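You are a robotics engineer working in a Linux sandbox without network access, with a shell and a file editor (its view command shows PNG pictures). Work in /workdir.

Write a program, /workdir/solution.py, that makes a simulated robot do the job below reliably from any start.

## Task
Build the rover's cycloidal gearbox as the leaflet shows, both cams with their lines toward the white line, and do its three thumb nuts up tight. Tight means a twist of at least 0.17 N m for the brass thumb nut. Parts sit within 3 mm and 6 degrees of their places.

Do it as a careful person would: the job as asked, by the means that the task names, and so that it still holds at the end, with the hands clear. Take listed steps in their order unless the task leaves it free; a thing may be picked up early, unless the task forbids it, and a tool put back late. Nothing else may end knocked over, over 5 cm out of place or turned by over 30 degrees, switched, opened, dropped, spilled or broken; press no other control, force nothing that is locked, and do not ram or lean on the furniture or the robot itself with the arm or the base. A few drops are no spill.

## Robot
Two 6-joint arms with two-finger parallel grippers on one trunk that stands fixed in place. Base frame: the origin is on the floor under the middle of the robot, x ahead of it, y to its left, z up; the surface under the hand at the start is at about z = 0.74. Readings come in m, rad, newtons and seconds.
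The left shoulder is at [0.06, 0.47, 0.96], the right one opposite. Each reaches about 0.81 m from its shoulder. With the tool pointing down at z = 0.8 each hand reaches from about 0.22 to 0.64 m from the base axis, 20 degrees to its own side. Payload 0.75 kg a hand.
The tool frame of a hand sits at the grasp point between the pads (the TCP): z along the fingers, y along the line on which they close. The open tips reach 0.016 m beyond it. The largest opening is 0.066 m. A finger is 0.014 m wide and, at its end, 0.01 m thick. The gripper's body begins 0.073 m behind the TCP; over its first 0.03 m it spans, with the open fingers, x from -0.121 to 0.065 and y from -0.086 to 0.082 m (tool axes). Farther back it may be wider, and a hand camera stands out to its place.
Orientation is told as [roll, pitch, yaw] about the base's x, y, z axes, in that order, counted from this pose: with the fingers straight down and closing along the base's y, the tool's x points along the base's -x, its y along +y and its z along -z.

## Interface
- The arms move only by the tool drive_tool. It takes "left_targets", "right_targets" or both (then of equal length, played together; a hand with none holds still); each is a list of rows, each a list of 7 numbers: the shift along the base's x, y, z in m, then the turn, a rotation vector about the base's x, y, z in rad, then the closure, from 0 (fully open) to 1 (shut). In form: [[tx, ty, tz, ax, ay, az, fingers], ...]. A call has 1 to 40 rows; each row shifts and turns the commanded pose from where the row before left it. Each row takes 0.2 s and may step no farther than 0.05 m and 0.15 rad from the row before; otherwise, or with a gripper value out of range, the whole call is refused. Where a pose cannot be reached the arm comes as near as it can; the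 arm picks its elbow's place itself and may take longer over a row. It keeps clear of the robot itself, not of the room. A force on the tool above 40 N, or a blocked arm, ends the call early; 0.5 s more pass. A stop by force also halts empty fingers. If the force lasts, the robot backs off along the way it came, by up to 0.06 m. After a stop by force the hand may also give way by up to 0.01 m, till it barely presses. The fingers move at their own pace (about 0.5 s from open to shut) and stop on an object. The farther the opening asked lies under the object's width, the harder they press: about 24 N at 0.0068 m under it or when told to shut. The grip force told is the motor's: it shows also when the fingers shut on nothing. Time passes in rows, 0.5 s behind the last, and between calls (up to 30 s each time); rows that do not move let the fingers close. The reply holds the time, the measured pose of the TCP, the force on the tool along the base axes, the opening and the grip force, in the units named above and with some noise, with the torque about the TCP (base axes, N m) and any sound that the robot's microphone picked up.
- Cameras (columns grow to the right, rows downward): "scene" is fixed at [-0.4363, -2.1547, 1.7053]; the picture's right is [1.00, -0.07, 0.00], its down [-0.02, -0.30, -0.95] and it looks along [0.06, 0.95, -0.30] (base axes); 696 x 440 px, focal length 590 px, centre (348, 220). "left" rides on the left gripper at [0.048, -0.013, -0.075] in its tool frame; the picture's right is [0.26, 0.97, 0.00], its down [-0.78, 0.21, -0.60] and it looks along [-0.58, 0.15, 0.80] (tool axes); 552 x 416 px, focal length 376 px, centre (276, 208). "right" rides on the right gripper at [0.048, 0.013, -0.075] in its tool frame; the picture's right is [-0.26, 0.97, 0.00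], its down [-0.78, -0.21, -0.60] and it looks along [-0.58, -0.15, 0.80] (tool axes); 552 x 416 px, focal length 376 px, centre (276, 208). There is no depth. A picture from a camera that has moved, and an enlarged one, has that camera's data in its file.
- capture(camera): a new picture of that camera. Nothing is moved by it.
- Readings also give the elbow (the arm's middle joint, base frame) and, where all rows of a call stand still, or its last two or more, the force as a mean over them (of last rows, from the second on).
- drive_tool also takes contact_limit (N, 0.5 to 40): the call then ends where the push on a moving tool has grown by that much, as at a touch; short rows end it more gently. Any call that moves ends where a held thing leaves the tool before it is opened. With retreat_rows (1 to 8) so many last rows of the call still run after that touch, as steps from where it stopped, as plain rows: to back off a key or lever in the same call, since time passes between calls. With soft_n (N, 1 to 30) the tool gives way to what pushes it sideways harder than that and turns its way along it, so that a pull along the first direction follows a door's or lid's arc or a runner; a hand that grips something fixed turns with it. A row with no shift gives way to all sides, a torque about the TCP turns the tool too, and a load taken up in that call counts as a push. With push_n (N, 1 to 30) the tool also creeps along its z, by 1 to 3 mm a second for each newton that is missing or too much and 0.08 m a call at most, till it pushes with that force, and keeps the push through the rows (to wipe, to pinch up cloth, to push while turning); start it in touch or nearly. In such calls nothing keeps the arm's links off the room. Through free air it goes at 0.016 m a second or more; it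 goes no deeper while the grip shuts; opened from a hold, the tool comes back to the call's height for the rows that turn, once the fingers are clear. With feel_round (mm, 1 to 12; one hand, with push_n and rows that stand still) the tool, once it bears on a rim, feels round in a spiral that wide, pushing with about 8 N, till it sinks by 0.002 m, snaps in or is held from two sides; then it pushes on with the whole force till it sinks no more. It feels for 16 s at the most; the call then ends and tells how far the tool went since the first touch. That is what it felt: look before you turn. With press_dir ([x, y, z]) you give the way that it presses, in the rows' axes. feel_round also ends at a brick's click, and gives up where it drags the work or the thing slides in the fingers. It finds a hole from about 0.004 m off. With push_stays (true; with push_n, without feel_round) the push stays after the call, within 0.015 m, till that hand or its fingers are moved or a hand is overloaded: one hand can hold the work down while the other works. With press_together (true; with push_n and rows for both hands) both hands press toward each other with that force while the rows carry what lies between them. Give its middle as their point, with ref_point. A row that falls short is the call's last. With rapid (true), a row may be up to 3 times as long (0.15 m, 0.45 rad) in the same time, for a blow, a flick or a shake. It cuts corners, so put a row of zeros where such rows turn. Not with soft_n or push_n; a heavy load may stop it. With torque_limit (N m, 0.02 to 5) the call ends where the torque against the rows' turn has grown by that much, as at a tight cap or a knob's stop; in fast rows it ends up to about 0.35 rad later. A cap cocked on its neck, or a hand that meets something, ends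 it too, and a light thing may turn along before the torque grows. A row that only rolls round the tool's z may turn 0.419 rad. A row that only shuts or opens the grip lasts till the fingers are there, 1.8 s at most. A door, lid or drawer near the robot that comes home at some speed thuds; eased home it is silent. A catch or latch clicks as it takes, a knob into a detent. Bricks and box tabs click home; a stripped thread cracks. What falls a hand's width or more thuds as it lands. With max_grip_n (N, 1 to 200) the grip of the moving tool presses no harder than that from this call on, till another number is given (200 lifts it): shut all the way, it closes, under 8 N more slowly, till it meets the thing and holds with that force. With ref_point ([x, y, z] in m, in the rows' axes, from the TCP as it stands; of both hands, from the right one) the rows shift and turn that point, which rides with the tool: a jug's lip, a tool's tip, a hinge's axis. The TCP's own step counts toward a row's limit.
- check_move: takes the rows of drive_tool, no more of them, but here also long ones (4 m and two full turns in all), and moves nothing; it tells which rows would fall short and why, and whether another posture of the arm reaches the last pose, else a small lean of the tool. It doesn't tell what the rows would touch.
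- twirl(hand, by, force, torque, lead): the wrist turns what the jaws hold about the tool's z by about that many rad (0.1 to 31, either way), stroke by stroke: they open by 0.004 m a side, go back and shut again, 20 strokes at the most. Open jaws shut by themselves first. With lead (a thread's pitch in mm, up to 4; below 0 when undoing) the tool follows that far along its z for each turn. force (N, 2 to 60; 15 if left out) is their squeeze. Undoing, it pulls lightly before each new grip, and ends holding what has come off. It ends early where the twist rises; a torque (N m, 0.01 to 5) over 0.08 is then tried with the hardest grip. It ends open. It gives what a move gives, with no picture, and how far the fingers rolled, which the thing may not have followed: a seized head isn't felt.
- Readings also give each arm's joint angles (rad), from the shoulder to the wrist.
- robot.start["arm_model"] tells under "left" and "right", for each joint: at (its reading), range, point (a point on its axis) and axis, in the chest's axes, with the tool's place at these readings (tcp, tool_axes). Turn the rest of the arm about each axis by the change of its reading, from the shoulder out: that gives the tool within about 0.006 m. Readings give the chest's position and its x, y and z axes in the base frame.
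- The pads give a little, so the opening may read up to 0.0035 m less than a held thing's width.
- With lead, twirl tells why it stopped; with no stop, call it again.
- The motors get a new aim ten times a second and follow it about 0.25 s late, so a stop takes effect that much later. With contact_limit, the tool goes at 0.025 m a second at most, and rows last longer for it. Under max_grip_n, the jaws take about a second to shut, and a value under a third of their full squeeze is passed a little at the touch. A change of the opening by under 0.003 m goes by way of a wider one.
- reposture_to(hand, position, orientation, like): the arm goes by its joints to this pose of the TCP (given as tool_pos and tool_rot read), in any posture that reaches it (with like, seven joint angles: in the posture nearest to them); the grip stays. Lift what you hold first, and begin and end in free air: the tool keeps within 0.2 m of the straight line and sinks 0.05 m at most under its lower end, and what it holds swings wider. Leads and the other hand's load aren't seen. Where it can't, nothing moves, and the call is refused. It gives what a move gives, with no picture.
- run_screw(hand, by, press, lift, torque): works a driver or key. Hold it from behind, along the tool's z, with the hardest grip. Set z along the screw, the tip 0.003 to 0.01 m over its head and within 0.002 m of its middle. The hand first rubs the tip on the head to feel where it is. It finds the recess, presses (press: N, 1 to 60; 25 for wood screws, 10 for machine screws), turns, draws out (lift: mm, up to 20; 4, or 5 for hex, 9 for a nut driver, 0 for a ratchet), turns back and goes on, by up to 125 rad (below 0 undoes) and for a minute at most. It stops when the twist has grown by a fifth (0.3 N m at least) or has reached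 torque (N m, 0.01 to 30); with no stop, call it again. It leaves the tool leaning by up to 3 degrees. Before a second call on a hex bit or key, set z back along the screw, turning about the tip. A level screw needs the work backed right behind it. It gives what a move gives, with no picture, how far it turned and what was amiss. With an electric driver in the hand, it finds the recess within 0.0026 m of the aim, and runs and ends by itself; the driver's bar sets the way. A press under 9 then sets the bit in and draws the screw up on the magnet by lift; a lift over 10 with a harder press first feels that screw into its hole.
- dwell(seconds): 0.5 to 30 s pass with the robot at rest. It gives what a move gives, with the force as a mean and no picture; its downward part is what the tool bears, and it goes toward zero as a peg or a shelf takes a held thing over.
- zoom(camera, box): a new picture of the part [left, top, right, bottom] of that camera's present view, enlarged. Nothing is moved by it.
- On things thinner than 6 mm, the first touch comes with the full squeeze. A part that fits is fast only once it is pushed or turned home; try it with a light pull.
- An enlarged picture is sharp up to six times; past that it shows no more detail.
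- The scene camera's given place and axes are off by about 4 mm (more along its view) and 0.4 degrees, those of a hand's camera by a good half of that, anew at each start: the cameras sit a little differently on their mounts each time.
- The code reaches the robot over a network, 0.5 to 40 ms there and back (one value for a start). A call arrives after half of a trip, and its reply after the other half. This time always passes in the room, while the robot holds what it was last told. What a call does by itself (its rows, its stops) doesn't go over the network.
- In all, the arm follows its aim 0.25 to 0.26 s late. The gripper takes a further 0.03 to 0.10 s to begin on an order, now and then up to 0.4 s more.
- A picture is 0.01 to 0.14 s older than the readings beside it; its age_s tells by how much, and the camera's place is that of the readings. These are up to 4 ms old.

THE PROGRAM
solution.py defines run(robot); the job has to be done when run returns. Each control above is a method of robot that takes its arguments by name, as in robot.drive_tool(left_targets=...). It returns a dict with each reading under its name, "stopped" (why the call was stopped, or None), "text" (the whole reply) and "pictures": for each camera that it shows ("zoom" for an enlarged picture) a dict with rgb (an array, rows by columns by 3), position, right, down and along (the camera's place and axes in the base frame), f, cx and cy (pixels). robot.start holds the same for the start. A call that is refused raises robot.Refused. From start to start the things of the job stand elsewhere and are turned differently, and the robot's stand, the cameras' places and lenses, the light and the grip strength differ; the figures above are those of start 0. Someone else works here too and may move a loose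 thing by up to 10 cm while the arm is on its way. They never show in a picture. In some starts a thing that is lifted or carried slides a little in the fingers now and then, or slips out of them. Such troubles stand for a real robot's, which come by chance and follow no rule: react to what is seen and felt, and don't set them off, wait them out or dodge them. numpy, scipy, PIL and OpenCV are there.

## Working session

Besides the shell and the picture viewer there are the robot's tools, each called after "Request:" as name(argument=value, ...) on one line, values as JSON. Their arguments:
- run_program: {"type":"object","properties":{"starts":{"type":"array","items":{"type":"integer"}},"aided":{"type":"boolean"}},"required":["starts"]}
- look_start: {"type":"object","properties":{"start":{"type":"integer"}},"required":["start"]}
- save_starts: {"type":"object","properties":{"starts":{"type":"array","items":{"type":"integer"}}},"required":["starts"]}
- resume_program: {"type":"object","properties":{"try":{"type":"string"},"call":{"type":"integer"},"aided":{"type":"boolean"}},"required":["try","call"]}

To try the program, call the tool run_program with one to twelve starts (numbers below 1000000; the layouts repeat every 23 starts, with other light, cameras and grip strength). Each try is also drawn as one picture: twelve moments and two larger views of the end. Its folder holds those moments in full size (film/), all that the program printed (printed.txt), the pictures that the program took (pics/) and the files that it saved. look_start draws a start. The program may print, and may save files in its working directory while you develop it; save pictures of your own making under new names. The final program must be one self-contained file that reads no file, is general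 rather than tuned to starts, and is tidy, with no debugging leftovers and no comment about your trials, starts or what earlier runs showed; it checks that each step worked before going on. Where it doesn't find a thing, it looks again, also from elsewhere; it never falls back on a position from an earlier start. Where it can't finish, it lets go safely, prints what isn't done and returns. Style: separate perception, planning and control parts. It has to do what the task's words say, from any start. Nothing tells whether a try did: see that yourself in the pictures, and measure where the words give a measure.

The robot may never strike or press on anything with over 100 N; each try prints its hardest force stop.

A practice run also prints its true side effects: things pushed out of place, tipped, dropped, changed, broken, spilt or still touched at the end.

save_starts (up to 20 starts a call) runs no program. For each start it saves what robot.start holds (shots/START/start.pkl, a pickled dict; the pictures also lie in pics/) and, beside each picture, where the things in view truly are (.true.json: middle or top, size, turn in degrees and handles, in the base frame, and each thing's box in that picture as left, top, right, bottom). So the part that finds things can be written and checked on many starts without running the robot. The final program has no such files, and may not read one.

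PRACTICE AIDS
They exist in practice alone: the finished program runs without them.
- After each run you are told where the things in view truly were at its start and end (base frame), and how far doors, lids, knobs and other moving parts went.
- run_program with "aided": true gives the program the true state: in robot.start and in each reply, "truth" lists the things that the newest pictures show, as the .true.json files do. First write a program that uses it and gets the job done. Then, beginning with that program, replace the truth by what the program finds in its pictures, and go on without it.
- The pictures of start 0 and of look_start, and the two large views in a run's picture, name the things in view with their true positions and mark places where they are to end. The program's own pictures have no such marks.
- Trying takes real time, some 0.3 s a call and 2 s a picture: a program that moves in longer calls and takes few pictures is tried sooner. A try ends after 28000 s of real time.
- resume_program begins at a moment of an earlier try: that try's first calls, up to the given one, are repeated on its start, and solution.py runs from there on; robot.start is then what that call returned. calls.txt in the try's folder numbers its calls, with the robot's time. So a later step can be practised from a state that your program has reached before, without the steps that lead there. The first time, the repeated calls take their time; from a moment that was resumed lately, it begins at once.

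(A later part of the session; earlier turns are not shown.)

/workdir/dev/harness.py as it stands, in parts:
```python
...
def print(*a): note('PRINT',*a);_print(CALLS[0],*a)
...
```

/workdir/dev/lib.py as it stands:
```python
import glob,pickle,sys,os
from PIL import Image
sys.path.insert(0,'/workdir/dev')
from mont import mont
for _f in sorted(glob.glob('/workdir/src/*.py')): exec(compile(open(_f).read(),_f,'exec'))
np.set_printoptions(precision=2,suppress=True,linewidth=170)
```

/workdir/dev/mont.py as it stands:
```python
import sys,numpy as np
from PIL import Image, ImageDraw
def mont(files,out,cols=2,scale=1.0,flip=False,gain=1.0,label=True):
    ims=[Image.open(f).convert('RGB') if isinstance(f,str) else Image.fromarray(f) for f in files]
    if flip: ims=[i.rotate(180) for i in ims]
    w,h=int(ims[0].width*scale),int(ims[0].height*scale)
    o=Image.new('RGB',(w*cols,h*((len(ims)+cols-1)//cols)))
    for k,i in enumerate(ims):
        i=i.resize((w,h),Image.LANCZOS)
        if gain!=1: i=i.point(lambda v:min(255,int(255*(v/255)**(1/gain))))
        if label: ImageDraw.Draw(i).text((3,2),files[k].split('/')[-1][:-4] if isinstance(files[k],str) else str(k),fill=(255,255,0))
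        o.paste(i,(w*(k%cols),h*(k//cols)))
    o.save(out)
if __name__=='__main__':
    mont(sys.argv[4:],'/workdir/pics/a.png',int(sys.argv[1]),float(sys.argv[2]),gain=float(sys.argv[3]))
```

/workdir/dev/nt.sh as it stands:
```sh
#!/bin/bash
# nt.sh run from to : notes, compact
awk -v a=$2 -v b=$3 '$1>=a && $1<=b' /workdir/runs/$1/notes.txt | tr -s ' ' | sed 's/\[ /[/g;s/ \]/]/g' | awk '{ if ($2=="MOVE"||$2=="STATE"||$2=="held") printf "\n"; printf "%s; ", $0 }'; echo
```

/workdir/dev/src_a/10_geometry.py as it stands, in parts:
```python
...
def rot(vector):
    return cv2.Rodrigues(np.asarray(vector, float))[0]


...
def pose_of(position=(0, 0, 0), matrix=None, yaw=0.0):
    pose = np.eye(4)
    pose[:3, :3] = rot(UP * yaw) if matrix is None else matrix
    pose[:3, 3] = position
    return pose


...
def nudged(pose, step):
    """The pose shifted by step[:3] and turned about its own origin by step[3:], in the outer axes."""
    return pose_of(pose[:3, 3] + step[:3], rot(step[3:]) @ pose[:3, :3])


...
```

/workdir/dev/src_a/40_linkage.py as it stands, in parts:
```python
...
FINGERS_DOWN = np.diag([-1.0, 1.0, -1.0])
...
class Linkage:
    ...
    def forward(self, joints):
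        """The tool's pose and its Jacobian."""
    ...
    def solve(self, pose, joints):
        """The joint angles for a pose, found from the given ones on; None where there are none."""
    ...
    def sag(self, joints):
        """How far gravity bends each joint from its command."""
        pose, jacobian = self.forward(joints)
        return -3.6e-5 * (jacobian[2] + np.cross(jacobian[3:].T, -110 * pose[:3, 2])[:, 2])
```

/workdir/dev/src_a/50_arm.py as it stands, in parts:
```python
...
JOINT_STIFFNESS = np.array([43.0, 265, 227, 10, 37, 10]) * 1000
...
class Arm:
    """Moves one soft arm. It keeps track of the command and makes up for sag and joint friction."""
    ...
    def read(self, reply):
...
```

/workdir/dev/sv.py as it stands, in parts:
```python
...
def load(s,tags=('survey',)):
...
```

```bash
cd /workdir/dev; cat > t20.py <<'E'
from lib import *
run,a,b=sys.argv[1],int(sys.argv[2]),int(sys.argv[3])
L,st=pickle.load(open(f'/workdir/runs/{run}/log.pkl','rb'))
calls={e[1]:e for e in L if e[0]=='call'}
for e in L:
    if e[0]=='follow' and a<=e[1]<=b:
        c=calls[e[1]];s=e[2]
        if c[4][s+'_finger_force']<5 or len(sys.argv)>4:
            print(e[1],'%.2f'%(e[3][-1,5]-e[3][0,5]),len(e[3]),((e[4]-e[3][-1])*1000).round().astype(int),c[4][s+'_wrist_torque'][2],c[4][s+'_force'],c[4][s+'_gripper_width'],'%.2f'%e[4][5])
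E
python t20.py 033_start2 395 520; echo; python t20.py 033_start2 560 667;  python t20.py 033_start1 409 480; sed -n '560,566p' ../runs/033_start2/calls.txt; ./nt.sh 033_start2 540 589
```

```text
401 -5.37 43 [ 0 -2 -1 -4 -6  3] -0.05 [0.1, 1.3, -1.4] 0.0336 -2.68
406 1.38 12 [-3  0  2 -2  3 -3] 0.05 [-3.9, -3.9, -1.1] 0.0344 -0.23
411 -2.91 24 [-1  0  1 -4 -3 -2] -0.1 [1.5, 0.5, -1.8] 0.0337 -2.69
417 0.31 4 [-1 -2  3 -5 -1 -1] 0.08 [-1.7, -0.4, -1.1] 0.0336 -0.23
422 -0.45 5 [-1  2 -4 -3  1  2] -0.09 [3.7, 4.1, -1.1] 0.034 -0.22
427 -2.91 24 [ 0  1 -4 -7 -4 -2] 0.01 [7.0, 5.0, -0.9] 0.0344 -2.68
437 -5.37 43 [-2 -2  1 -5 -3  3] -0.06 [4.7, 3.4, -0.6] 0.0338 -2.68
444 -0.76 7 [-1 -3  6 -1 -1  1] -0.09 [0.4, 0.8, -0.8] 0.0335 -0.22
449 -2.91 24 [ 0 -5  5 -5 -4 -1] -0.08 [4.4, 3.9, -0.6] 0.0337 -2.68
459 -5.37 43 [-2 -6  7 -8 -5  3] -0.11 [2.6, 2.8, -0.8] 0.0336 -2.68
467 -1.83 16 [-3 -9 13  0  3  0] -0.06 [-5.5, -4.3, -1.9] 0.0344 -0.22
472 -2.91 24 [ -1 -10  14  -9 -10   2] -0.07 [1.9, 2.2, 0.6] 0.0338 -2.68
482 -5.37 43 [ -3 -13  19  -7 -13   3] -0.05 [2.9, 3.8, -0.3] 0.0343 -2.68
489 -0.76 7 [ -2 -12  21  -1  -6   1] -0.13 [-3.8, -2.7, -0.6] 0.0347 -0.22
494 -2.91 24 [ -3 -12  20 -10  -9   6] 0.0 [1.6, 0.2, -0.3] 0.0338 -2.68
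499 1.38 12 [  1 -12  21   1  -6 -12] 0.1 [0.1, 1.5, -0.2] 0.0344 -0.24
504 -0.45 5 [ -1 -15  24   3  -3  -8] -0.12 [-2.9, -2.6, -0.8] 0.0337 -0.23
509 -0.45 5 [ -3 -17  29   0  -9  -8] 0.04 [-0.9, -1.5, -0.3] 0.0337 -0.23
514 -0.45 5 [ -2 -13  24   3  -8 -12] -0.01 [-3.6, -4.0, -0.9] 0.0336 -0.24
518 0.00 4 [ -4 -14  24   9  -9 -11] -0.04 [-1.9, -1.8, -1.1] 0.0335 0.18
519 0.00 1 [ -3 -11  17   6 -10  -9] -0.09 [6.1, 4.8, -0.2] 0.0335 0.17
520 -0.45 9 [ -6 -12  25   7  -3  -8] -0.07 [-0.5, -0.3, -0.7] 0.0656 -0.43

573 0.00 5 [  2  16 -16  -7   5  12] -0.05 [2.4, 5.6, -1.5] 0.0274 -1.70
574 0.00 4 [  2  13 -16  -3  12  12] -0.07 [1.6, 4.7, -0.4] 0.0274 -1.68
575 -0.02 6 [ 6 13 -5 -4 -2  5] 0.03 [4.9, 10.3, -3.5] 0.066 -1.77
577 0.01 2 [  8  10 -10  -5   4   9] -0.07 [2.1, 7.2, -2.0] 0.034 -1.75
579 -0.00 4 [ 8  9 -3 -3  6  6] -0.07 [-4.2, -5.9, -0.7] 0.034 -1.76
580 0.00 1 [ 3  8 -3 -6  7 10] 0.02 [-0.6, -3.9, -0.7] 0.034 -1.73
581 0.00 1 [ 4  3 -2 -4 -1  2] 0.0 [0.2, -1.5, -0.1] 0.034 -1.76
588 -0.01 5 [ 0 15 -4  2 -1  1] -0.04 [2.5, 3.2, -2.3] 0.0275 1.28
590 0.00 1 [ 1 -1  5  0 -4  1] 0.07 [2.7, 2.9, 0.4] 0.0275 1.28
591 -3.82 30 [  5   5 -13   0   2   4] -0.02 [1.7, 2.1, 0.2] 0.0343 -2.67
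592 -0.00 4 [  3  10 -15  -3   2  -3] 0.0 [4.0, 5.7, -0.3] 0.0343 -2.68
594 0.00 2 [  3   3 -26  -1  14  -2] 0.0 [-3.9, -4.3, 0.6] 0.0343 -2.68
604 -5.37 43 [ 3 -1 -1 -2 -5  4] 0.05 [0.3, 1.6, 0.2] 0.0334 -2.67
614 -5.37 43 [ 1  1 -1  0  5  1] 0.0 [-7.3, -9.4, -1.4] 0.034 -2.67
624 -5.37 43 [ 2  0  8  1 -4  3] 0.02 [-1.8, -2.3, -1.2] 0.0336 -2.67
634 -5.37 43 [ 4 -4  7 -3 -5 12] -0.1 [3.1, 3.7, 0.2] 0.0343 -2.66
644 -5.37 43 [  2  -8  14  -3 -13   9] 0.0 [2.2, 2.6, -0.3] 0.0345 -2.66
654 -5.37 43 [ 2 -7 12 -2 -2 11] -0.06 [-9.5, -10.3, -1.3] 0.0337 -2.66
664 -5.37 43 [  2 -12  21  -6 -10  16] -0.09 [-6.2, -6.8, 0.1] 0.0338 -2.66
410 0.00 1 [ 0 -4 29 -1 -8  1] 0.01 [-5.0, -5.3, -3.1] 0.0267 0.08
411 -1.35 11 [-1 -6 20 -1  1 -5] 0.01 [-10.0, -5.7, -1.6] 0.0337 -1.42
412 -0.02 4 [-1 -9 11  1 -3 -6] 0.08 [9.3, 5.3, 0.7] 0.0337 -1.46
414 0.00 2 [ -1 -10  15   0  -5  -7] 0.01 [8.1, 4.2, 0.9] 0.0337 -1.46
420 -2.90 19 [ 0 -2  9  1  0 -1] 0.05 [8.5, 5.2, 0.7] 0.0338 -1.45
426 -2.91 19 [-1  2  5  1  4 -6] 0.01 [10.8, 6.1, 0.1] 0.0335 -1.46
432 -2.91 19 [-1  6  4 -2  2 -2] 0.01 [13.5, 8.4, -1.2] 0.0336 -1.46
438 -2.91 19 [ 0 -9 17 -3 -4 -5] 0.0 [8.8, 5.2, 1.1] 0.0334 -1.46
444 -2.91 19 [-1 -4  4 -2 10 -1] -0.01 [-8.7, -4.4, -0.2] 0.0333 -1.46
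450 -2.91 19 [ 0 -1  1 -5  5  2] 0.02 [-2.4, -0.9, 1.1] 0.0335 -1.45
456 -2.91 19 [ 0 -8  2 -5 13 -1] 0.0 [-15.8, -10.3, 1.2] 0.0335 -1.46
462 -2.91 19 [ 0 -5  7 -4 11  5] 0.05 [-10.4, -5.7, 1.2] 0.0335 -1.45
468 -2.91 19 [ 0  1 -5 -3 14  0] 0.08 [-2.9, -3.0, 0.7] 0.0337 -1.46
474 -2.91 19 [ 0  0 -2 -4 12  3] 0.02 [-2.8, -1.8, 1.3] 0.0335 -1.45
480 -2.91 19 [ 1 -8 13 -2  5 -2] 0.02 [-1.0, -0.4, 0.5] 0.0338 -1.46
560 1256.3 s drive_tool
561 1256.3 s capture
562 1259.7 s drive_tool
563 1261.5 s drive_tool
564 1261.5 s capture
565 1263.5 s drive_tool
566 1264.4 s drive_tool

540 held 0.89 209 [0.15 0. -0.33] [0.2 -0.76 -0.02]; 540 housing [0.11 -0.19 0.98] [-0.04 0.01 -0.]; 541 inch [-8.5 -8.36 -1.73] [-0.98 1.15 -0.15]; 542 inch [-4.29 -3.46 -2.61] [0.12 0.28 -0.]; 
543 held 0.90 209 [0.11 -0.02 -0.24] [0.11 -0.53 -0.01]; 543 housing [0.29 0.13 -0.36] [0.03 -0.07 -0.]; 544 inch [-9.29 -8.36 -0.61] [-1.17 1.38 0.2]; 545 inch [-4.14 -3.94 -4.02] [-0.13 0.44 -0.06]; 
546 held 0.90 204 [0.28 -0.06 -0.24] [0.14 -0.95 -0.01]; 546 housing [0.13 0.02 0.31] [-0.02 0.01 -0.]; 547 inch [-10.55 -8.57 -1.21] [-1.57 1.24 0.02]; 548 inch [-4.52 -4.01 -5.99] [-0.01 0.4 -0.03]; 
549 held 0.88 202 [0.34 -0.07 -0.29] [0.06 -1.3 -0.02]; 549 housing [0.09 0.09 0.35] [-0.01 -0.01 0.]; 550 inch [-14.99 -13.94 -7.53] [-3.09 2.47 -0.12]; 551 inch [-5.41 -3.91 -2.28] [0.28 0.28 -0.08]; 
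552 held 0.88 201 [0.02 0.03 -0.13] [-0.07 -0.48 -0.01]; 552 housing [-0.1 -0.25 0.45] [-0.03 0.01 0.]; 553 inch [-9.74 -9.8 -0.66] [-2.01 0.79 0.05]; 554 inch [-4.69 -5.16 -5.47] [-0.13 0.28 -0.1]; 
555 held 0.88 201 [-0.04 0.02 -0.01] [-0.09 -0.12 -0.]; 555 housing [0.5 -0.03 0.52] [-0.02 -0.01 -0.]; 556 inch [-15.87 -16.39 -7.93] [-3.7 2.22 0.06]; 557 inch [-5.13 -5.11 -5.83] [-0.04 0.36 -0.02]; 
558 held 0.92 205 [0.7 0.18 1.86] [-0.51 2.56 0.05]; 558 housing [0.23 0.09 -0.21] [0.17 0.13 -0.14]; 559 inch [-16.03 -16.11 -6.74] [-2.69 2.23 0.02]; 560 inch [-4.44 -3.69 -2.3] [0.33 0.08 -0.01]; 
561 held 0.90 197 [0.23 -0. 0.08] [-0.06 -0.48 0.]; 561 housing [0.53 0.52 0.33] [0.01 -0.06 0.01]; 562 inch [-13.36 -12.12 -0.39] [-2.52 1.92 -0.19]; 563 inch [-5.16 -5.61 -5.11] [-0.29 0.44 -0.03]; 
564 held 0.90 198 [-0.04 0. -0.02] [-0.02 -0.11 0.]; 564 housing [0.26 -0.03 0.39] [-0.01 -0. -0.]; 565 PRINT Trying again: the right arm ended a move early: stopped in row 5 (right hand): the force on the tool passed its limit at 40 N (the readings are from after the stop); the commanded pose is now the measured one.; 566 opening 0.00 23.10 29.50; 
570 held 0.92 199 [-0.07 -0.02 0.15] [-0.01 0.01 0.]; 572 opening 26.90 27.40 0.10; 
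573 MOVE thumb nut right tilt 6 cost 0.35 w 24.40 seat [231. -1.] t=1282; 576 locate 0.89 260 [-1.71 1.37 0.21] -10.3; 578 locate 0.91 259 [0.57 0.24 0.14] 3.3; 579 inch [-4.03 -0.76 -3.67] [-1.04 0.31 0.21]; 580 inch [-1.3 -2.12 -3.47] [-1.69 -0.7 -0.22]; 581 inch [-0.96 0.55 -1.12] [-0.68 0.09 0.18]; 582 opening 0.00 23.50 28.80; 
583 held 0.95 200 [-0.35 -0.13 -1.1] [-0.23 -0.83 0.01]; 
585 held 0.95 199 [0.14 0.03 -0.16] [-0.19 0.05 0.02]; 585 housing [1.06 -0.14 -0.89] [-0.04 0.06 0.12]; 586 inch [-0.6 0.39 -1.79] [-0.74 -0.22 -0.12]; 586 sink [-0.6 0.39 0.71]; 587 opening 26.90 27.50 0.00; 589 housing [-0.23 -0.52 -0.11] [0.03 0.04 -0.27]; 589 INSPECT thumb nut 0.83 259 [-0.2 0.13 7.07] [-0.72 -0.46 5.86]; 
589 MOVE turning right tilt 0 span 307; 
```

```bash
cd /workdir/dev; cat > t21.py <<'E'
from lib import *
class R: pass
def series(run,side):
    L,st=pickle.load(open(f'/workdir/runs/{run}/log.pkl','rb'));S=pickle.loads(st[min(st)]);r=R();r.start=S['start'];a=Arm(r,side);cmd=None;out=[]
    for e in L:
        if e[0]!='call': continue
        _,n,name,k,o=e
        if name=='reposture_to' and k['hand']==side:
            ro,p,y=k['orientation'];cmd=pose_of(np.array(k['position'])*1000,rot([0,0,y])@rot([0,p,0])@rot([ro,0,0])@FINGERS_DOWN)
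        elif name=='drive_tool' and side+'_targets' in k and cmd is not None:
            for row in k[side+'_targets']: cmd=nudged(cmd,np.r_[np.array(row[:3])*1000,row[3:6]])
            if o['stopped']: cmd=None;continue
        else: continue
        a.read(o);q=a.joints;qc=a.linkage.solve(cmd,q);T,J=a.linkage.forward(q)
        if qc is None: continue
        W=np.r_[o[side+'_force'],np.array(o[side+'_wrist_torque'])*1000]
        out.append((n,q,qc-q,J.T@W,a.linkage.sag(q),len(k.get(side+'_targets',[])),o[side+'_finger_force'],name))
    return out
if __name__=='__main__':
    o=series(sys.argv[1],sys.argv[2]);n=np.array([x[0] for x in o]);lag=np.array([x[2]+x[4] for x in o]);tau=np.array([x[3] for x in o])
    m=n<int(sys.argv[3])
    K=[np.polyfit(lag[m,j],tau[m,j],1)[0] for j in range(6)];print('K',np.array(K)/1000)
    d=(tau/(-JOINT_STIFFNESS)-lag)*1000
    for a in range(0,n.max(),int(sys.argv[4])):
        m=(n>=a)&(n<a+int(sys.argv[4]))
        if m.sum()>2: print(a,m.sum(),sum(x[5] for x,mm in zip(o,m) if mm),np.median(d[m],0).round(),[x[0] for x,mm in zip(o,m) if mm and x[7]!='drive_tool'] or '')
E
python t21.py 033_start2 right 380 25
```

```text
K [ -1.39 -17.55 -18.48  -3.33 -75.42  -1.52]
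0 12 181 [ 1. -2. -1. -2.  2. -0.] [1]
25 10 92 [ -2.  -3.   5.   0. -11.  -4.] 
100 11 127 [ -4.  -2.   1.  -7. -13.  -3.] 
125 8 73 [-3. -0.  2. -5. -1. -4.] 
150 14 173 [-4. -0.  2. -3. -3. -2.] 
175 6 77 [-0. -2.  5. -2. -5. -0.] 
200 15 148 [-4. -2.  5. -5. -6. -0.] 
225 13 112 [-3. -4.  5. -1.  9. -2.] 
250 12 119 [-5. -5. 16.  2.  9. -5.] 
275 7 77 [ -6. -14.  26.   1. -10.  -0.] 
300 7 79 [-2. -8. 18.  6. -7. -2.] 
325 15 116 [-6. -5.  5. -4. -1. -3.] 
350 17 138 [ -7.  -6.   5.  -5. -13.  -5.] 
375 18 173 [-9. -6.  9. -4. -3. -6.] 
400 21 210 [ -9.  -6.  11. -11.   1.  -5.] 
425 21 247 [-7. -5. 17. -4. 11. -5.] 
450 22 254 [-10.  -8.  24.  -1.  15.  -4.] 
475 21 235 [ -9. -13.  32.   6.  16.  -2.] 
500 20 144 [-11. -15.  35.   5.   4. -16.] 
525 17 132 [-11. -22.  49.   5.   2. -13.] 
550 16 138 [ -7. -25.  53.   1.  -6.  -7.] [568]
575 19 199 [ 1.  2.  0.  6. 10. -0.] 
600 22 294 [-1. -1.  4.  0. -3.  6.] 
625 23 286 [-0. -0. 23. 10. 33. 12.] 
650 19 227 [-1. -5. 24.  1. -0. 11.] [670]
675 19 227 [ 3.  2.  2. 11.  6.  5.] [695]
700 18 199 [ 2.  3. -1.  4. -3.  4.] [719]
725 19 189 [ -0.   1.  -3.  14. -23.   8.] [734]
750 16 167 [ 5.  3. -1.  5. -0.  3.] [757, 770]
775 22 266 [-1.  5. -0. 14. 15. 14.] 
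800 19 218 [-4.  3.  3. -2. 18.  9.] [815]
825 17 186 [-2.  3.  3.  4. 25.  9.] [839]
850 17 170 [ 3.  3.  3. 11. 19.  8.] [851, 873]
875 18 164 [ 0.  4.  1. -0. 12.  1.] [895]
900 15 144 [ 0.  5.  9.  9. 34.  5.] [920]
```

```bash
cd /workdir/dev; ./nt.sh 033_start7 94 103 | cut -c1-500; ./nt.sh 033_start3 146 161| cut -c1-500;./nt.sh 033_start0 344 353| cut -c1-500; ./nt.sh 033_start1 378 388| cut -c1-500; ./nt.sh 033_start8 130 152| cut -c1-500;./nt.sh 033_start8 398 417| cut -c1-500; ./nt.sh 033_start9 346 358| cut -c1-500; ./nt.sh 033_start4 386 398| cut -c1-500
```

```text
95 locate 0.97 271 [0.1 -0.22 -0.15] 2.1; 97 locate 0.96 270 [-0.51 0.17 -0.19] -0.7; 98 inch [0.23 -1.11 2.18] [-0.03 -0.15 0.19]; 99 inch [0.21 -0.58 0.39] [0.17 -0.14 -0.04]; 100 opening 0.00 15.90 33.10; 
101 held 0.99 183 [-0.77 0.15 0.18] [0.32 0.58 -0.3]; 101 PRINT Trying again: the gold cam cannot be put down as it sits in the fingers.; 102 opening 0.00 15.90 33.00; 103 PRINT While clearing up: the gold cam cannot be put down as it sits in the fingers.; 
146 opening 27.60 27.60 0.00; 148 housing [0.1 -0.19 0.29] [-0.04 0.02 0.07]; 148 INSPECT ball bearing 0.75 464 [-0.07 0.04 -0.27] [0.63 0.16 1.62]; 
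148 STATE 2; 
148 MOVE orange disc left tilt 12 cost 2.56 w 58.20 stage [645. 258.] t=220; 151 locate 0.18 845 [-10.45 -8.35 0.01] 2.4; 151 PRINT Trying again: the orange disc is no longer where it was seen.; 154 LOOKAT [645. 258. 740.]; 154 LOOKFOR orange disc [645.44 258.21] orange disc [705.82 329.2] False; 
154 MOVE orange disc left tilt 18 cost 2.82 w 58.20 stage [706. 329.] t=369; 156 locate 0.89 837 [1.54 -0.28 0.7] -0.1; 158 locate 0.74 832 [0.41 -0.11 0.78] -0.0; 159 inch [1.32 -0.21 0.08] [0.03 -0.55 0.16]; 160 opening 0.00 57.10 33.20; 
161 held 0.98 752 [0.38 0.04 -1.89] [-0.05 -0.51 -0.09]; 161 PRINT Trying again: the orange disc cannot be put down as it sits in the fingers.; 
345 housing [-0.07 0.02 -0.34] [0.07 -0.06 -0.05]; 345 INSPECT roller 0.91 300 [-0.07 0.18 0.07] [-0.05 0.11 -6.12]; 
345 STATE 12; 
345 MOVE roller left tilt 18 cost 2.23 w 16.00 seat [565. 372.] t=743; 348 locate 0.91 376 [-0.06 -0.57 0.01] 0.8; 350 locate 0.92 376 [-0.5 0.2 -0.01] -3.6; 351 inch [-0.82 0.4 -1.13] [-0.16 1. 0.29]; 352 opening 0.00 14.80 24.40; 
353 held 0.93 269 [0.27 0.34 -0.19] [-0.43 0.33 0.13]; 353 PRINT Trying again: the roller cannot be put down as it sits in the fingers.; 
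380 locate 0.82 261 [0.57 -0.08 0.07] -18.0; 382 locate 0.86 261 [-0.36 0.03 0.01] -23.2; 383 inch [-0.79 -1.79 -2.23] [-0.84 0.17 -0.15]; 384 inch [-0.89 -1.91 -3.47] [-0.93 0.16 0.01]; 385 inch [-0.46 -1.9 -3.1] [-0.91 0.08 -0.]; 386 inch [-0.56 -1. -2.72] [-0.88 0.12 -0.05]; 387 opening 0.00 23.80 22.10; 
388 held 0.96 208 [0.66 0.08 -0.13] [0.4 -0.94 -0.07]; 388 PRINT Trying again: the thumb nut cannot be put down as it sits in the fingers.; 
131 housing [-0.21 -0.11 0.05] [0.05 0.07 0.03]; 131 INSPECT ball bearing 0.97 447 [0.17 -0.06 -0.78] [0.34 0.1 -0.85]; 
131 STATE 2; 
131 MOVE orange disc right tilt 24 cost 2.97 w 58.20 stage [591. -75.] t=317; 134 locate 0.98 807 [-1.87 0.21 -0.33] 0.2; 136 locate 0.98 792 [0.03 0.01 -0.45] -0.1; 137 inch [-0.33 0.43 4.21] [0.1 -0.43 0.43]; 138 inch [-0.47 -0.65 0.82] [-0.17 -0.36 0.38]; 139 inch [-0.97 -1.41 -2.54] [-0.36 -0.17 0.1]; 140 inch [1.22 -0.44 0.7] [-0.09 -0.5 0.09]; 141 PRINT Trying again: the right arm ended a move early: stopped in row 2 (right hand): the held thing left the tool; the commanded pose is now the
144 MOVE orange disc right tilt -30 cost 3.16 w 58.20 stage [589. -75.] t=350; 147 locate 0.21 842 [6.35 8.46 -0.02] 46.2; 147 PRINT Trying again: the orange disc is no longer where it was seen.; 150 LOOKAT [589. -75. 740.]; 150 LOOKFOR orange disc [589.47 -74.69] orange disc [601.1 -43.16] False; 
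150 MOVE orange disc right tilt 30 cost 6.04 w 64.20 stage [601. -43.] t=375; 152 locate 0.98 791 [-0.11 0.16 -0.44] -0.2; 

398 held 0.53 517 [1.29 -0.39 2.81] [-0.33 -3.55 -2.33]; 398 housing [0.11 0.23 -0.53] [-0.15 -0.01 -0.17]; 399 inch [-3.23 0.79 -0.54] [-0.17 0.06 0.14]; 400 inch [-2.5 2.86 -7.93] [0.09 0.14 -0.1]; 
401 held 0.81 516 [-1.94 0.2 3.9] [-0.36 -1.78 0.2]; 401 housing [-0.12 0.39 -0.51] [-0.11 0.02 -0.02]; 402 inch [-2.4 2.36 2.24] [0.5 -1.02 0.17]; 403 inch [-2.67 3.32 -10.18] [0.38 0.1 -0.17]; 
404 held 0.83 523 [-0.52 -0.1 0.28] [0.06 -0.64 -0.1]; 404 housing [-0.18 0.16 -0.08] [-0.15 -0.03 0.]; 405 inch [-5.76 1.94 -2.64] [-0.05 0.39 0.02]; 406 inch [-1.68 4.07 -8.34] [0.21 0.13 -0.18]; 
407 held 0.83 529 [-2.26 0.19 0.75] [-0.04 -3.19 0.77]; 407 housing [-0.05 -0.08 -0.04] [-0.12 -0. 0.02]; 408 PRINT Trying again: the left arm ended a move early: it fell short of a pose.; 409 opening 0.00 18.10 21.60; 
413 held 0.18 526 [6.62 0.7 0.83] [0.4 4.51 -0.47]; 413 PRINT While clearing up: the output hub does not show clearly in the fingers.; 414 opening 0.00 18.10 22.10; 
417 held 0.20 523 [7.09 1.07 0.58] [-0.26 5.17 -0.73]; 417 PRINT While clearing up: the output hub does not show clearly in the fingers.; 
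346 inch [-2.55 3.54 -4.81] [0.46 0.08 0.15]; 
347 held 0.93 276 [-0.13 -0.01 -0.28] [0.06 -0.34 -0.01]; 347 housing [-0.18 -0.07 0.01] [-0.09 0.04 0.02]; 348 inch [-18.47 16.02 0.93] [0.57 0.01 -0.22]; 349 inch [-2.79 4.18 0.74] [0.38 0.16 0.02]; 
350 held 0.93 276 [-0.69 -0.16 -0.23] [0.46 -1.69 -0.06]; 350 housing [0.06 -0.16 0.06] [-0.08 0.06 0.]; 351 inch [-45.31 44.13 -2.53] [0.1 -0.27 0.46]; 352 inch [-2. 2.58 -6.13] [0.16 -0.02 0.02]; 
353 held 0.95 267 [-10.01 0.03 -2.31] [-0.11 -30.84 -0.16]; 353 housing [0.01 -0.09 -0.21] [-0.02 0.02 0.04]; 354 PRINT Trying again: the left arm ended a move early: it fell short of a pose.; 355 opening 0.00 14.60 32.70; 
386 sink [0.15 0.46 4.21]; 387 opening 20.50 20.30 0.10; 389 housing [0.02 0.53 0.31] [0.03 0.04 -0.01]; 389 INSPECT cover 0.41 546 [-0.35 -0.18 13.11] [-1.2 -0.12 -0.01]; 392 LOOKAT [445. 0. 818.]; 392 housing [0.22 0. 0.22] [0.15 -0.06 0.05]; 392 INSPECT cover 0.97 1322 [-0.44 0.18 6.55] [0.31 9.25 -0.]; 
392 MOVE cover right tilt 6 cost 0.14 w 18.00 stage [445. 0.] t=828; 394 housing [-0.09 0.23 0.38] [-0.11 -0.02 0.01]; 394 INSPECT cover 0.43 1219 [-0.37 -0.07 5.88] [0. 1.26 0.34]; 394 PRINT Trying again: the cover does not show on its seat.; 396 housing [0.08 0.19 0.19] [-0.13 -0.05 -0.07]; 396 INSPECT cover 0.46 1157 [-0.38 -0.06 5.99] [0.06 1.19 0.41]; 398 LOOKAT [445. 0. 818.]; 398 housing [0.15 -0. 0.08] [0.14 0.01 0.05]; 398 INSPECT cover 0.97 1324 [-0.45 0.12 6.54] [0.36 9.19 -0.05]; 
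398 MOVE cover right tilt -6 cost 0.23 w 18.00 stage [445. 0.] t=852; 
```

```bash
cd /workdir; ls; ls src dev; wc -l src/*; cat dev/harness.py; cat dev/mk.py; cat dev/build.py
```

```text
dev
pics
runs
shots
solution.py
src
start0
dev:
an1.py
an10.py
an11.py
an12.py
an13.py
an14.py
an2.py
an3.py
an4.py
an5.py
an6.py
an7.py
an8.py
an9.py
base.py
base2.py
build.py
c1.py
det0.py
dims.py
dims2.py
ed.py
fake.py
fing.py
fr.py
fr2.py
fr3.py
h008.pkl
h008b.pkl
harness.py
kin0.py
lay0.pkl
lay10.pkl
lay11.pkl
lay2.pkl
lay3.pkl
lay5.pkl
lay6.pkl
lay7.pkl
lay8.pkl
lay9.pkl
layouts.py
lib.py
lk.py
mk.py
mont.py
nt.sh
plot.py
src_a
sv.py
t1.py
t10.py
t11.py
t12.py
t13.py
t14.py
t15.py
t16.py
t17.py
t18.py
t19.py
t2.py
t20.py
t21.py
t3.py
t4.py
t5.py
t6.py
t7.py
t8.py
t9.py
tw.py
x1.py
x2.py
x3.py
x4.py
x5.py
x6.py
x7.py
x8.py

src:
00_head.py
10_geometry.py
20_shape.py
22_parts.py
24_kinds.py
30_fit.py
32_find.py
34_parts_find.py
36_calibration.py
40_linkage.py
42_room.py
44_plan.py
50_arm.py
52_hand.py
60_job.py
   28 src/00_head.py
   65 src/10_geometry.py
  104 src/20_shape.py
  183 src/22_parts.py
   51 src/24_kinds.py
  188 src/30_fit.py
   81 src/32_find.py
  110 src/34_parts_find.py
   54 src/36_calibration.py
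   94 src/40_linkage.py
   84 src/42_room.py
  248 src/44_plan.py
  166 src/50_arm.py
  227 src/52_hand.py
  223 src/60_job.py
 1906 total
import resource,pickle,base64,traceback,time,zlib
np.set_printoptions(precision=2,suppress=True,linewidth=170)
LOG=[];CALLS=[0];LINES=[]
def note(*a):
    open('notes.txt','a').write('%d '%CALLS[0]+' '.join(('%.2f'%x if isinstance(x,float) else str(x)) for x in a)+'\n')
class Proxy:
    Refused=Exception
    def __init__(s,r): s.r=r;s.start=r.start;s.Refused=r.Refused
    def __getattr__(s,n):
        f=getattr(s.r,n)
        def g(**k):
            o=f(**k);CALLS[0]+=1
            LOG.append(('call',CALLS[0],n,k,{a:b for a,b in o.items() if a!='pictures'}));return o
        return g
def traced(cls,name,after):
    f=getattr(cls,name) if cls else globals()[name]
    def g(*a,**k):
        o=f(*a,**k);after(o,*a,**k);return o
    setattr(cls,name,g) if cls else globals().__setitem__(name,g)
KN={k.name:k for k in KINDS}
def dump(job):
    return dict(calls=CALLS[0],start={k:(v if k!='pictures' else {c:{a:b for a,b in p.items() if a!='rgb'} for c,p in v.items()}) for k,v in job.hands[0].robot.start.items()},
        hands=[{k:v for k,v in vars(h).items() if k not in('robot','bench','linkage','part','grip','reply')} for h in job.hands],housing=job.bench.housing,
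        parts=[(p.kind.name,p.seat and SEATS.index(p.seat),{k:v for k,v in vars(p).items() if k not in('kind','seat')}) for p in job.bench.parts],hand=job.hands.index(job.hand))
def restore(robot,st):
    robot.start=st['start'];job=Job(robot);CALLS[0]=st['calls'];job.bench.housing=st['housing'];job.bench.parts=[Part(KN[n],seat=None if k is None else SEATS[k],**d) for n,k,d in st['parts']];job.hand=job.hands[st['hand']]
    for h,d in zip(job.hands,st['hands']): vars(h).update(d)
    return job
def _look(o,h): LOG.append(('look',CALLS[0],h.side,o[1].copy(),h.mount.copy(),h.opening,dict(f=o[0].f,cx=o[0].centre[0]+.5,cy=o[0].centre[1]+.5),h.part and h.part.kind.name,h.held,h.bench.housing,[(p.kind.name,p.pose.copy(),p.seat is not None) for p in h.bench.parts]))
traced(Arm,'look',_look)
def _follow(o,h,path,*a,**k): LOG.append(('follow',CALLS[0],h.side,np.array(path),h.joints+h.offsets,h.part and h.part.kind.name))
traced(Arm,'follow',_follow)
def _move(m,*a,**k): note('MOVE',m.part.kind.name,m.arm.side,'tilt %d'%round(-np.arcsin(m.grip.pose[2,0])/DEG),'cost',float(m.cost),'w',m.grip.width,'seat' if m.places is None else 'stage',m.part.pose[:2,3].round(),'t=%d'%m.arm.reply['time_s'])
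traced(Planner,'any_grip',_move)
traced(Planner,'next_move',_move)
def _held(f,kind,held,*a,**k): d=difference(f.pose,held);note(' held',f.score,f.count,d[:3],d[3:]/DEG)
traced(None,'fit_held',_held)
def _tab(f,kind,pose,view,others,reach,*a):
    d=difference(f.pose,pose);note(' locate',f.score,f.count,d[:3],'%.1f'%(d[5]/DEG))
traced(None,'fit_near_table',_tab)
def _inch(o,h,goals,point,*a,**k): note(' inch',apply(h.tool(),point)-apply(goals[-1],point),difference(h.tool(),goals[-1])[3:]/DEG)
traced(Arm,'inch',_inch)
traced(Hand,'sight_housing',lambda o,h,*a:note(' housing',difference(o,h.bench.housing)[:3],difference(o,h.bench.housing)[3:]/DEG))
traced(Hand,'sink',lambda o,h,t,d:note(' sink',(h.tool()@h.held)[:3,3]-t[:3,3]))
traced(None,'fit_at_seat',lambda f,k,s,*a:note(' INSPECT',k.name,f.score,f.count,difference(f.pose,s)[:3],difference(f.pose,s)[3:]/DEG))
traced(Job,'look_for',lambda o,j,k:note('LOOKFOR',k.name,j.lost_at,j.bench.parts[-1].kind.name,j.bench.parts[-1].pose[:2,3],j.bench.lacks(k)))
traced(Job,'look_at',lambda o,j,p,*a:note('LOOKAT',p.round()))
traced(Job,'take_stock',lambda o,j,s:note('STOCK',' '.join('%s(%d,%d)%.2f'%(p.kind.name[:3],*p.pose[:2,3],p.score) for p in j.bench.parts)))
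traced(Planner,'turning',lambda o,*a:note('MOVE turning',o[0].side,'tilt %d span %d'%(round(np.arccos(-o[1][2,2])/DEG),round(o[2]/DEG))))
traced(Hand,'swing',lambda o,h,foot,first,angles,*a:note(' tw',float(o),h.reply[h.side+'_wrist_torque'][2],(h.tool()[:3,3]-(pose_of(foot,yaw=-angles[-1])@first)[:3,3]).round()) if h.closure==1 else None)
traced(Job,'learn_from',lambda o,j,h,v,f:note(' cal',h.side,f and '%.2f'%f.score))
_print=print
def print(*a): note('PRINT',*a);_print(CALLS[0],*a)
traced(Arm,'set_opening',lambda o,h,w,*a:note(' opening',float(w),h.opening,h.reply[h.side+'_finger_force']))
def run(robot):
    robot=Proxy(robot);states={}
    try:
        if STATE: job=restore(robot,pickle.loads(zlib.decompress(base64.b64decode(STATE))))
        else: job=Job(robot);job.prepare();print(len(job.bench.parts),'parts',job.bench.housing[:2,3])
        states[CALLS[0]]=pickle.dumps(dump(job));note('STATE')
        for n,seat in enumerate(SEATS):
            if FIRST<=n<LAST:
                job.fill(seat);states[CALLS[0]]=pickle.dumps(dump(job));note('STATE',n+1)
        job.hand.park();print('end',job.hand.reply['time_s'],'cpu %d'%time.process_time(),'MB',resource.getrusage(0).ru_maxrss//1024)
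    except Exception: print(traceback.format_exc()[-330:])
    pickle.dump((LOG,states),open('log.pkl','wb'))
"""mk.py FIRST LAST [run call] [extra.py]: builds a practice solution"""
import glob,sys,pickle,base64,zlib
a=sys.argv[1:];extra=''.join(open(x).read() for x in a if x.endswith('.py'));a=[x for x in a if not x.endswith('.py')]
src=''.join(open(f).read() for f in sorted(glob.glob('/workdir/src/*.py')))
st=base64.b64encode(zlib.compress(pickle.load(open(f'/workdir/runs/{a[2]}/log.pkl','rb'))[1][int(a[3])])) if len(a)>2 else None
src+=f'\nFIRST,LAST={a[0]},{a[1]}\nSTATE={st!r}\n'+open('/workdir/dev/harness.py').read()+extra
open('/workdir/solution.py','w').write(src);compile(src,'solution.py','exec')
import glob,sys
src=''.join(open(f).read() for f in sorted(glob.glob('/workdir/src/*.py')))
for extra in sys.argv[1:]: src+='\n'+open(extra).read()
open('/workdir/solution.py','w').write(src.rstrip()+'\n')
compile(src,'solution.py','exec');print(len(src.splitlines()),'lines')
```

```bash
cd /workdir; cat src/00_head.py src/10_geometry.py src/24_kinds.py
```

```text
"""Builds the cycloidal gearbox with two soft-jointed arms and their hand cameras.

Lengths are in mm and angles in rad, except at the robot's interface. A pose is a 4 x 4 matrix.
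The file has five parts: geometry, shapes, perception, planning and control.
"""
import itertools
from dataclasses import dataclass

import cv2
import numpy as np
from scipy import ndimage

cv2.setNumThreads(1)

TABLE_Z = 740.0
UP = np.array([0.0, 0.0, 1.0])
TURN = 2 * np.pi
DEG = np.pi / 180


class Trouble(Exception):
    """A step did not work out; its text says what was seen or felt."""


class Stopped(Trouble):
    """The robot ended a move early."""


# ======================================================================================
# Geometry
# ======================================================================================

def rot(vector):
    return cv2.Rodrigues(np.asarray(vector, float))[0]


def rotvec(matrix):
    return cv2.Rodrigues(np.ascontiguousarray(matrix[:3, :3]))[0].ravel()


def pose_of(position=(0, 0, 0), matrix=None, yaw=0.0):
    pose = np.eye(4)
    pose[:3, :3] = rot(UP * yaw) if matrix is None else matrix
    pose[:3, 3] = position
    return pose


def inverse(pose):
    return pose_of(-pose[:3, :3].T @ pose[:3, 3], pose[:3, :3].T)


def apply(pose, points):
    return np.asarray(points, float) @ pose[:3, :3].T + pose[:3, 3]


def nudged(pose, step):
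    """The pose shifted by step[:3] and turned about its own origin by step[3:], in the outer axes."""
    return pose_of(pose[:3, 3] + step[:3], rot(step[3:]) @ pose[:3, :3])


def shifted(pose, shift):
    return pose_of(pose[:3, 3] + shift, pose[:3, :3])


def difference(pose, start):
    """The step that nudges start into pose."""
    return np.r_[pose[:3, 3] - start[:3, 3], rotvec(pose[:3, :3] @ start[:3, :3].T)]


def yaw_of(pose):
    return np.arctan2(pose[1, 0] - pose[0, 1], pose[0, 0] + pose[1, 1])


def lean_of(pose):
    return np.arccos(np.clip(pose[2, 2], -1, 1))


def wrap(angle, period=TURN):
    return (angle + period / 2) % period - period / 2


def polar(radius, angle):
    return np.stack([radius * np.cos(angle), radius * np.sin(angle)], -1)


def length(vector):
    return np.sqrt(dot(vector, vector))


def dot(a, b):
    return np.einsum("...i,...i", a, b)



@dataclass(eq=False)
class Kind:
    """A kind of part. It looks the same when turned by period (0 if round)."""
    name: str
    count: int
    shape: Shape
    period: float
    face: float         # the height of the face that it is found by
    rings: tuple        # the radii of that face's round edges
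    tint: tuple         # that face's log red over green, blue over green and green, all over the table's
    tint_spread: tuple

    def __post_init__(self):
        flat = ndimage.binary_erosion(abs(self.shape.high - self.face) < 0.8, iterations=int(0.6 / self.shape.cell))
        spots = np.c_[self.shape.x[flat], self.shape.y[flat], self.shape.high[flat]]
        self.face_points = spots[np.linspace(0, len(spots) - 1, 150).astype(int)]


GOLD_CAM = Kind("gold cam", 1, cam_shape(-ECCENTRIC, 0.7), TURN, 8, (8.6,), (0.24, -0.6, -0.35), (0.2, 0.42, 0.75))
RED_CAM = Kind("red cam", 1, cam_shape(ECCENTRIC, 5.8), TURN, 8, (8.6,), (1.25, 0.06, -1.3), (0.7, 0.25, 0.8))
BEARING = Kind("ball bearing", 2, bearing_shape(), 0, 8, (8.9, 12.4), (0.04, -0.04, -0.42), (0.14, 0.14, 0.6))
ORANGE_DISC = Kind("orange disc", 1, disc_shape(0.0), TURN / 6, 8, (12.85, 31), (0.52, -1.0, -0.25), (0.33, 0.6, 0.45))
BLUE_DISC = Kind("blue disc", 1, disc_shape(TURN / 12), TURN / 6, 8, (12.85, 31), (-0.52, 0.52, -0.43), (0.35, 0.3, 0.45))
ROLLER = Kind("roller", 7, roller_shape(), 0, 22, (3.4, 7.7), (0, 0, 0.35), (0.1, 0.1, 0.27))
HUB = Kind("output hub", 1, hub_shape(), TURN / 6, 18.7, (25.3,), (0.01, 0.01, -0.05), (0.12, 0.13, 0.7))
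COVER = Kind("cover", 1, cover_shape(), TURN / 3, 8, (14.6, 23.6, 34, 47.1), (-0.78, -0.24, -0.07), (0.48, 0.22, 0.45))
NUT = Kind("thumb nut", 3, nut_shape(), 0, 16, (3.3, 11.5), (0.26, -0.72, -0.15), (0.22, 0.42, 0.7))
KINDS = (GOLD_CAM, RED_CAM, BEARING, ORANGE_DISC, BLUE_DISC, ROLLER, HUB, COVER, NUT)


@dataclass(eq=False)
class Seat:
    """Where a part belongs in the housing's frame.

    Coming down, it meets what it fits on at the height mouth. The last stretch, thread, has to be screwed."""
    kind: Kind
    pose: np.ndarray
    mouth: float
    thread: float


@dataclass(eq=False)
class Part:
    kind: Kind
    pose: np.ndarray
    score: float = 0.0
    seat: Seat = None
    staged: bool = False    # whether it has been set down once already for a better grip
```

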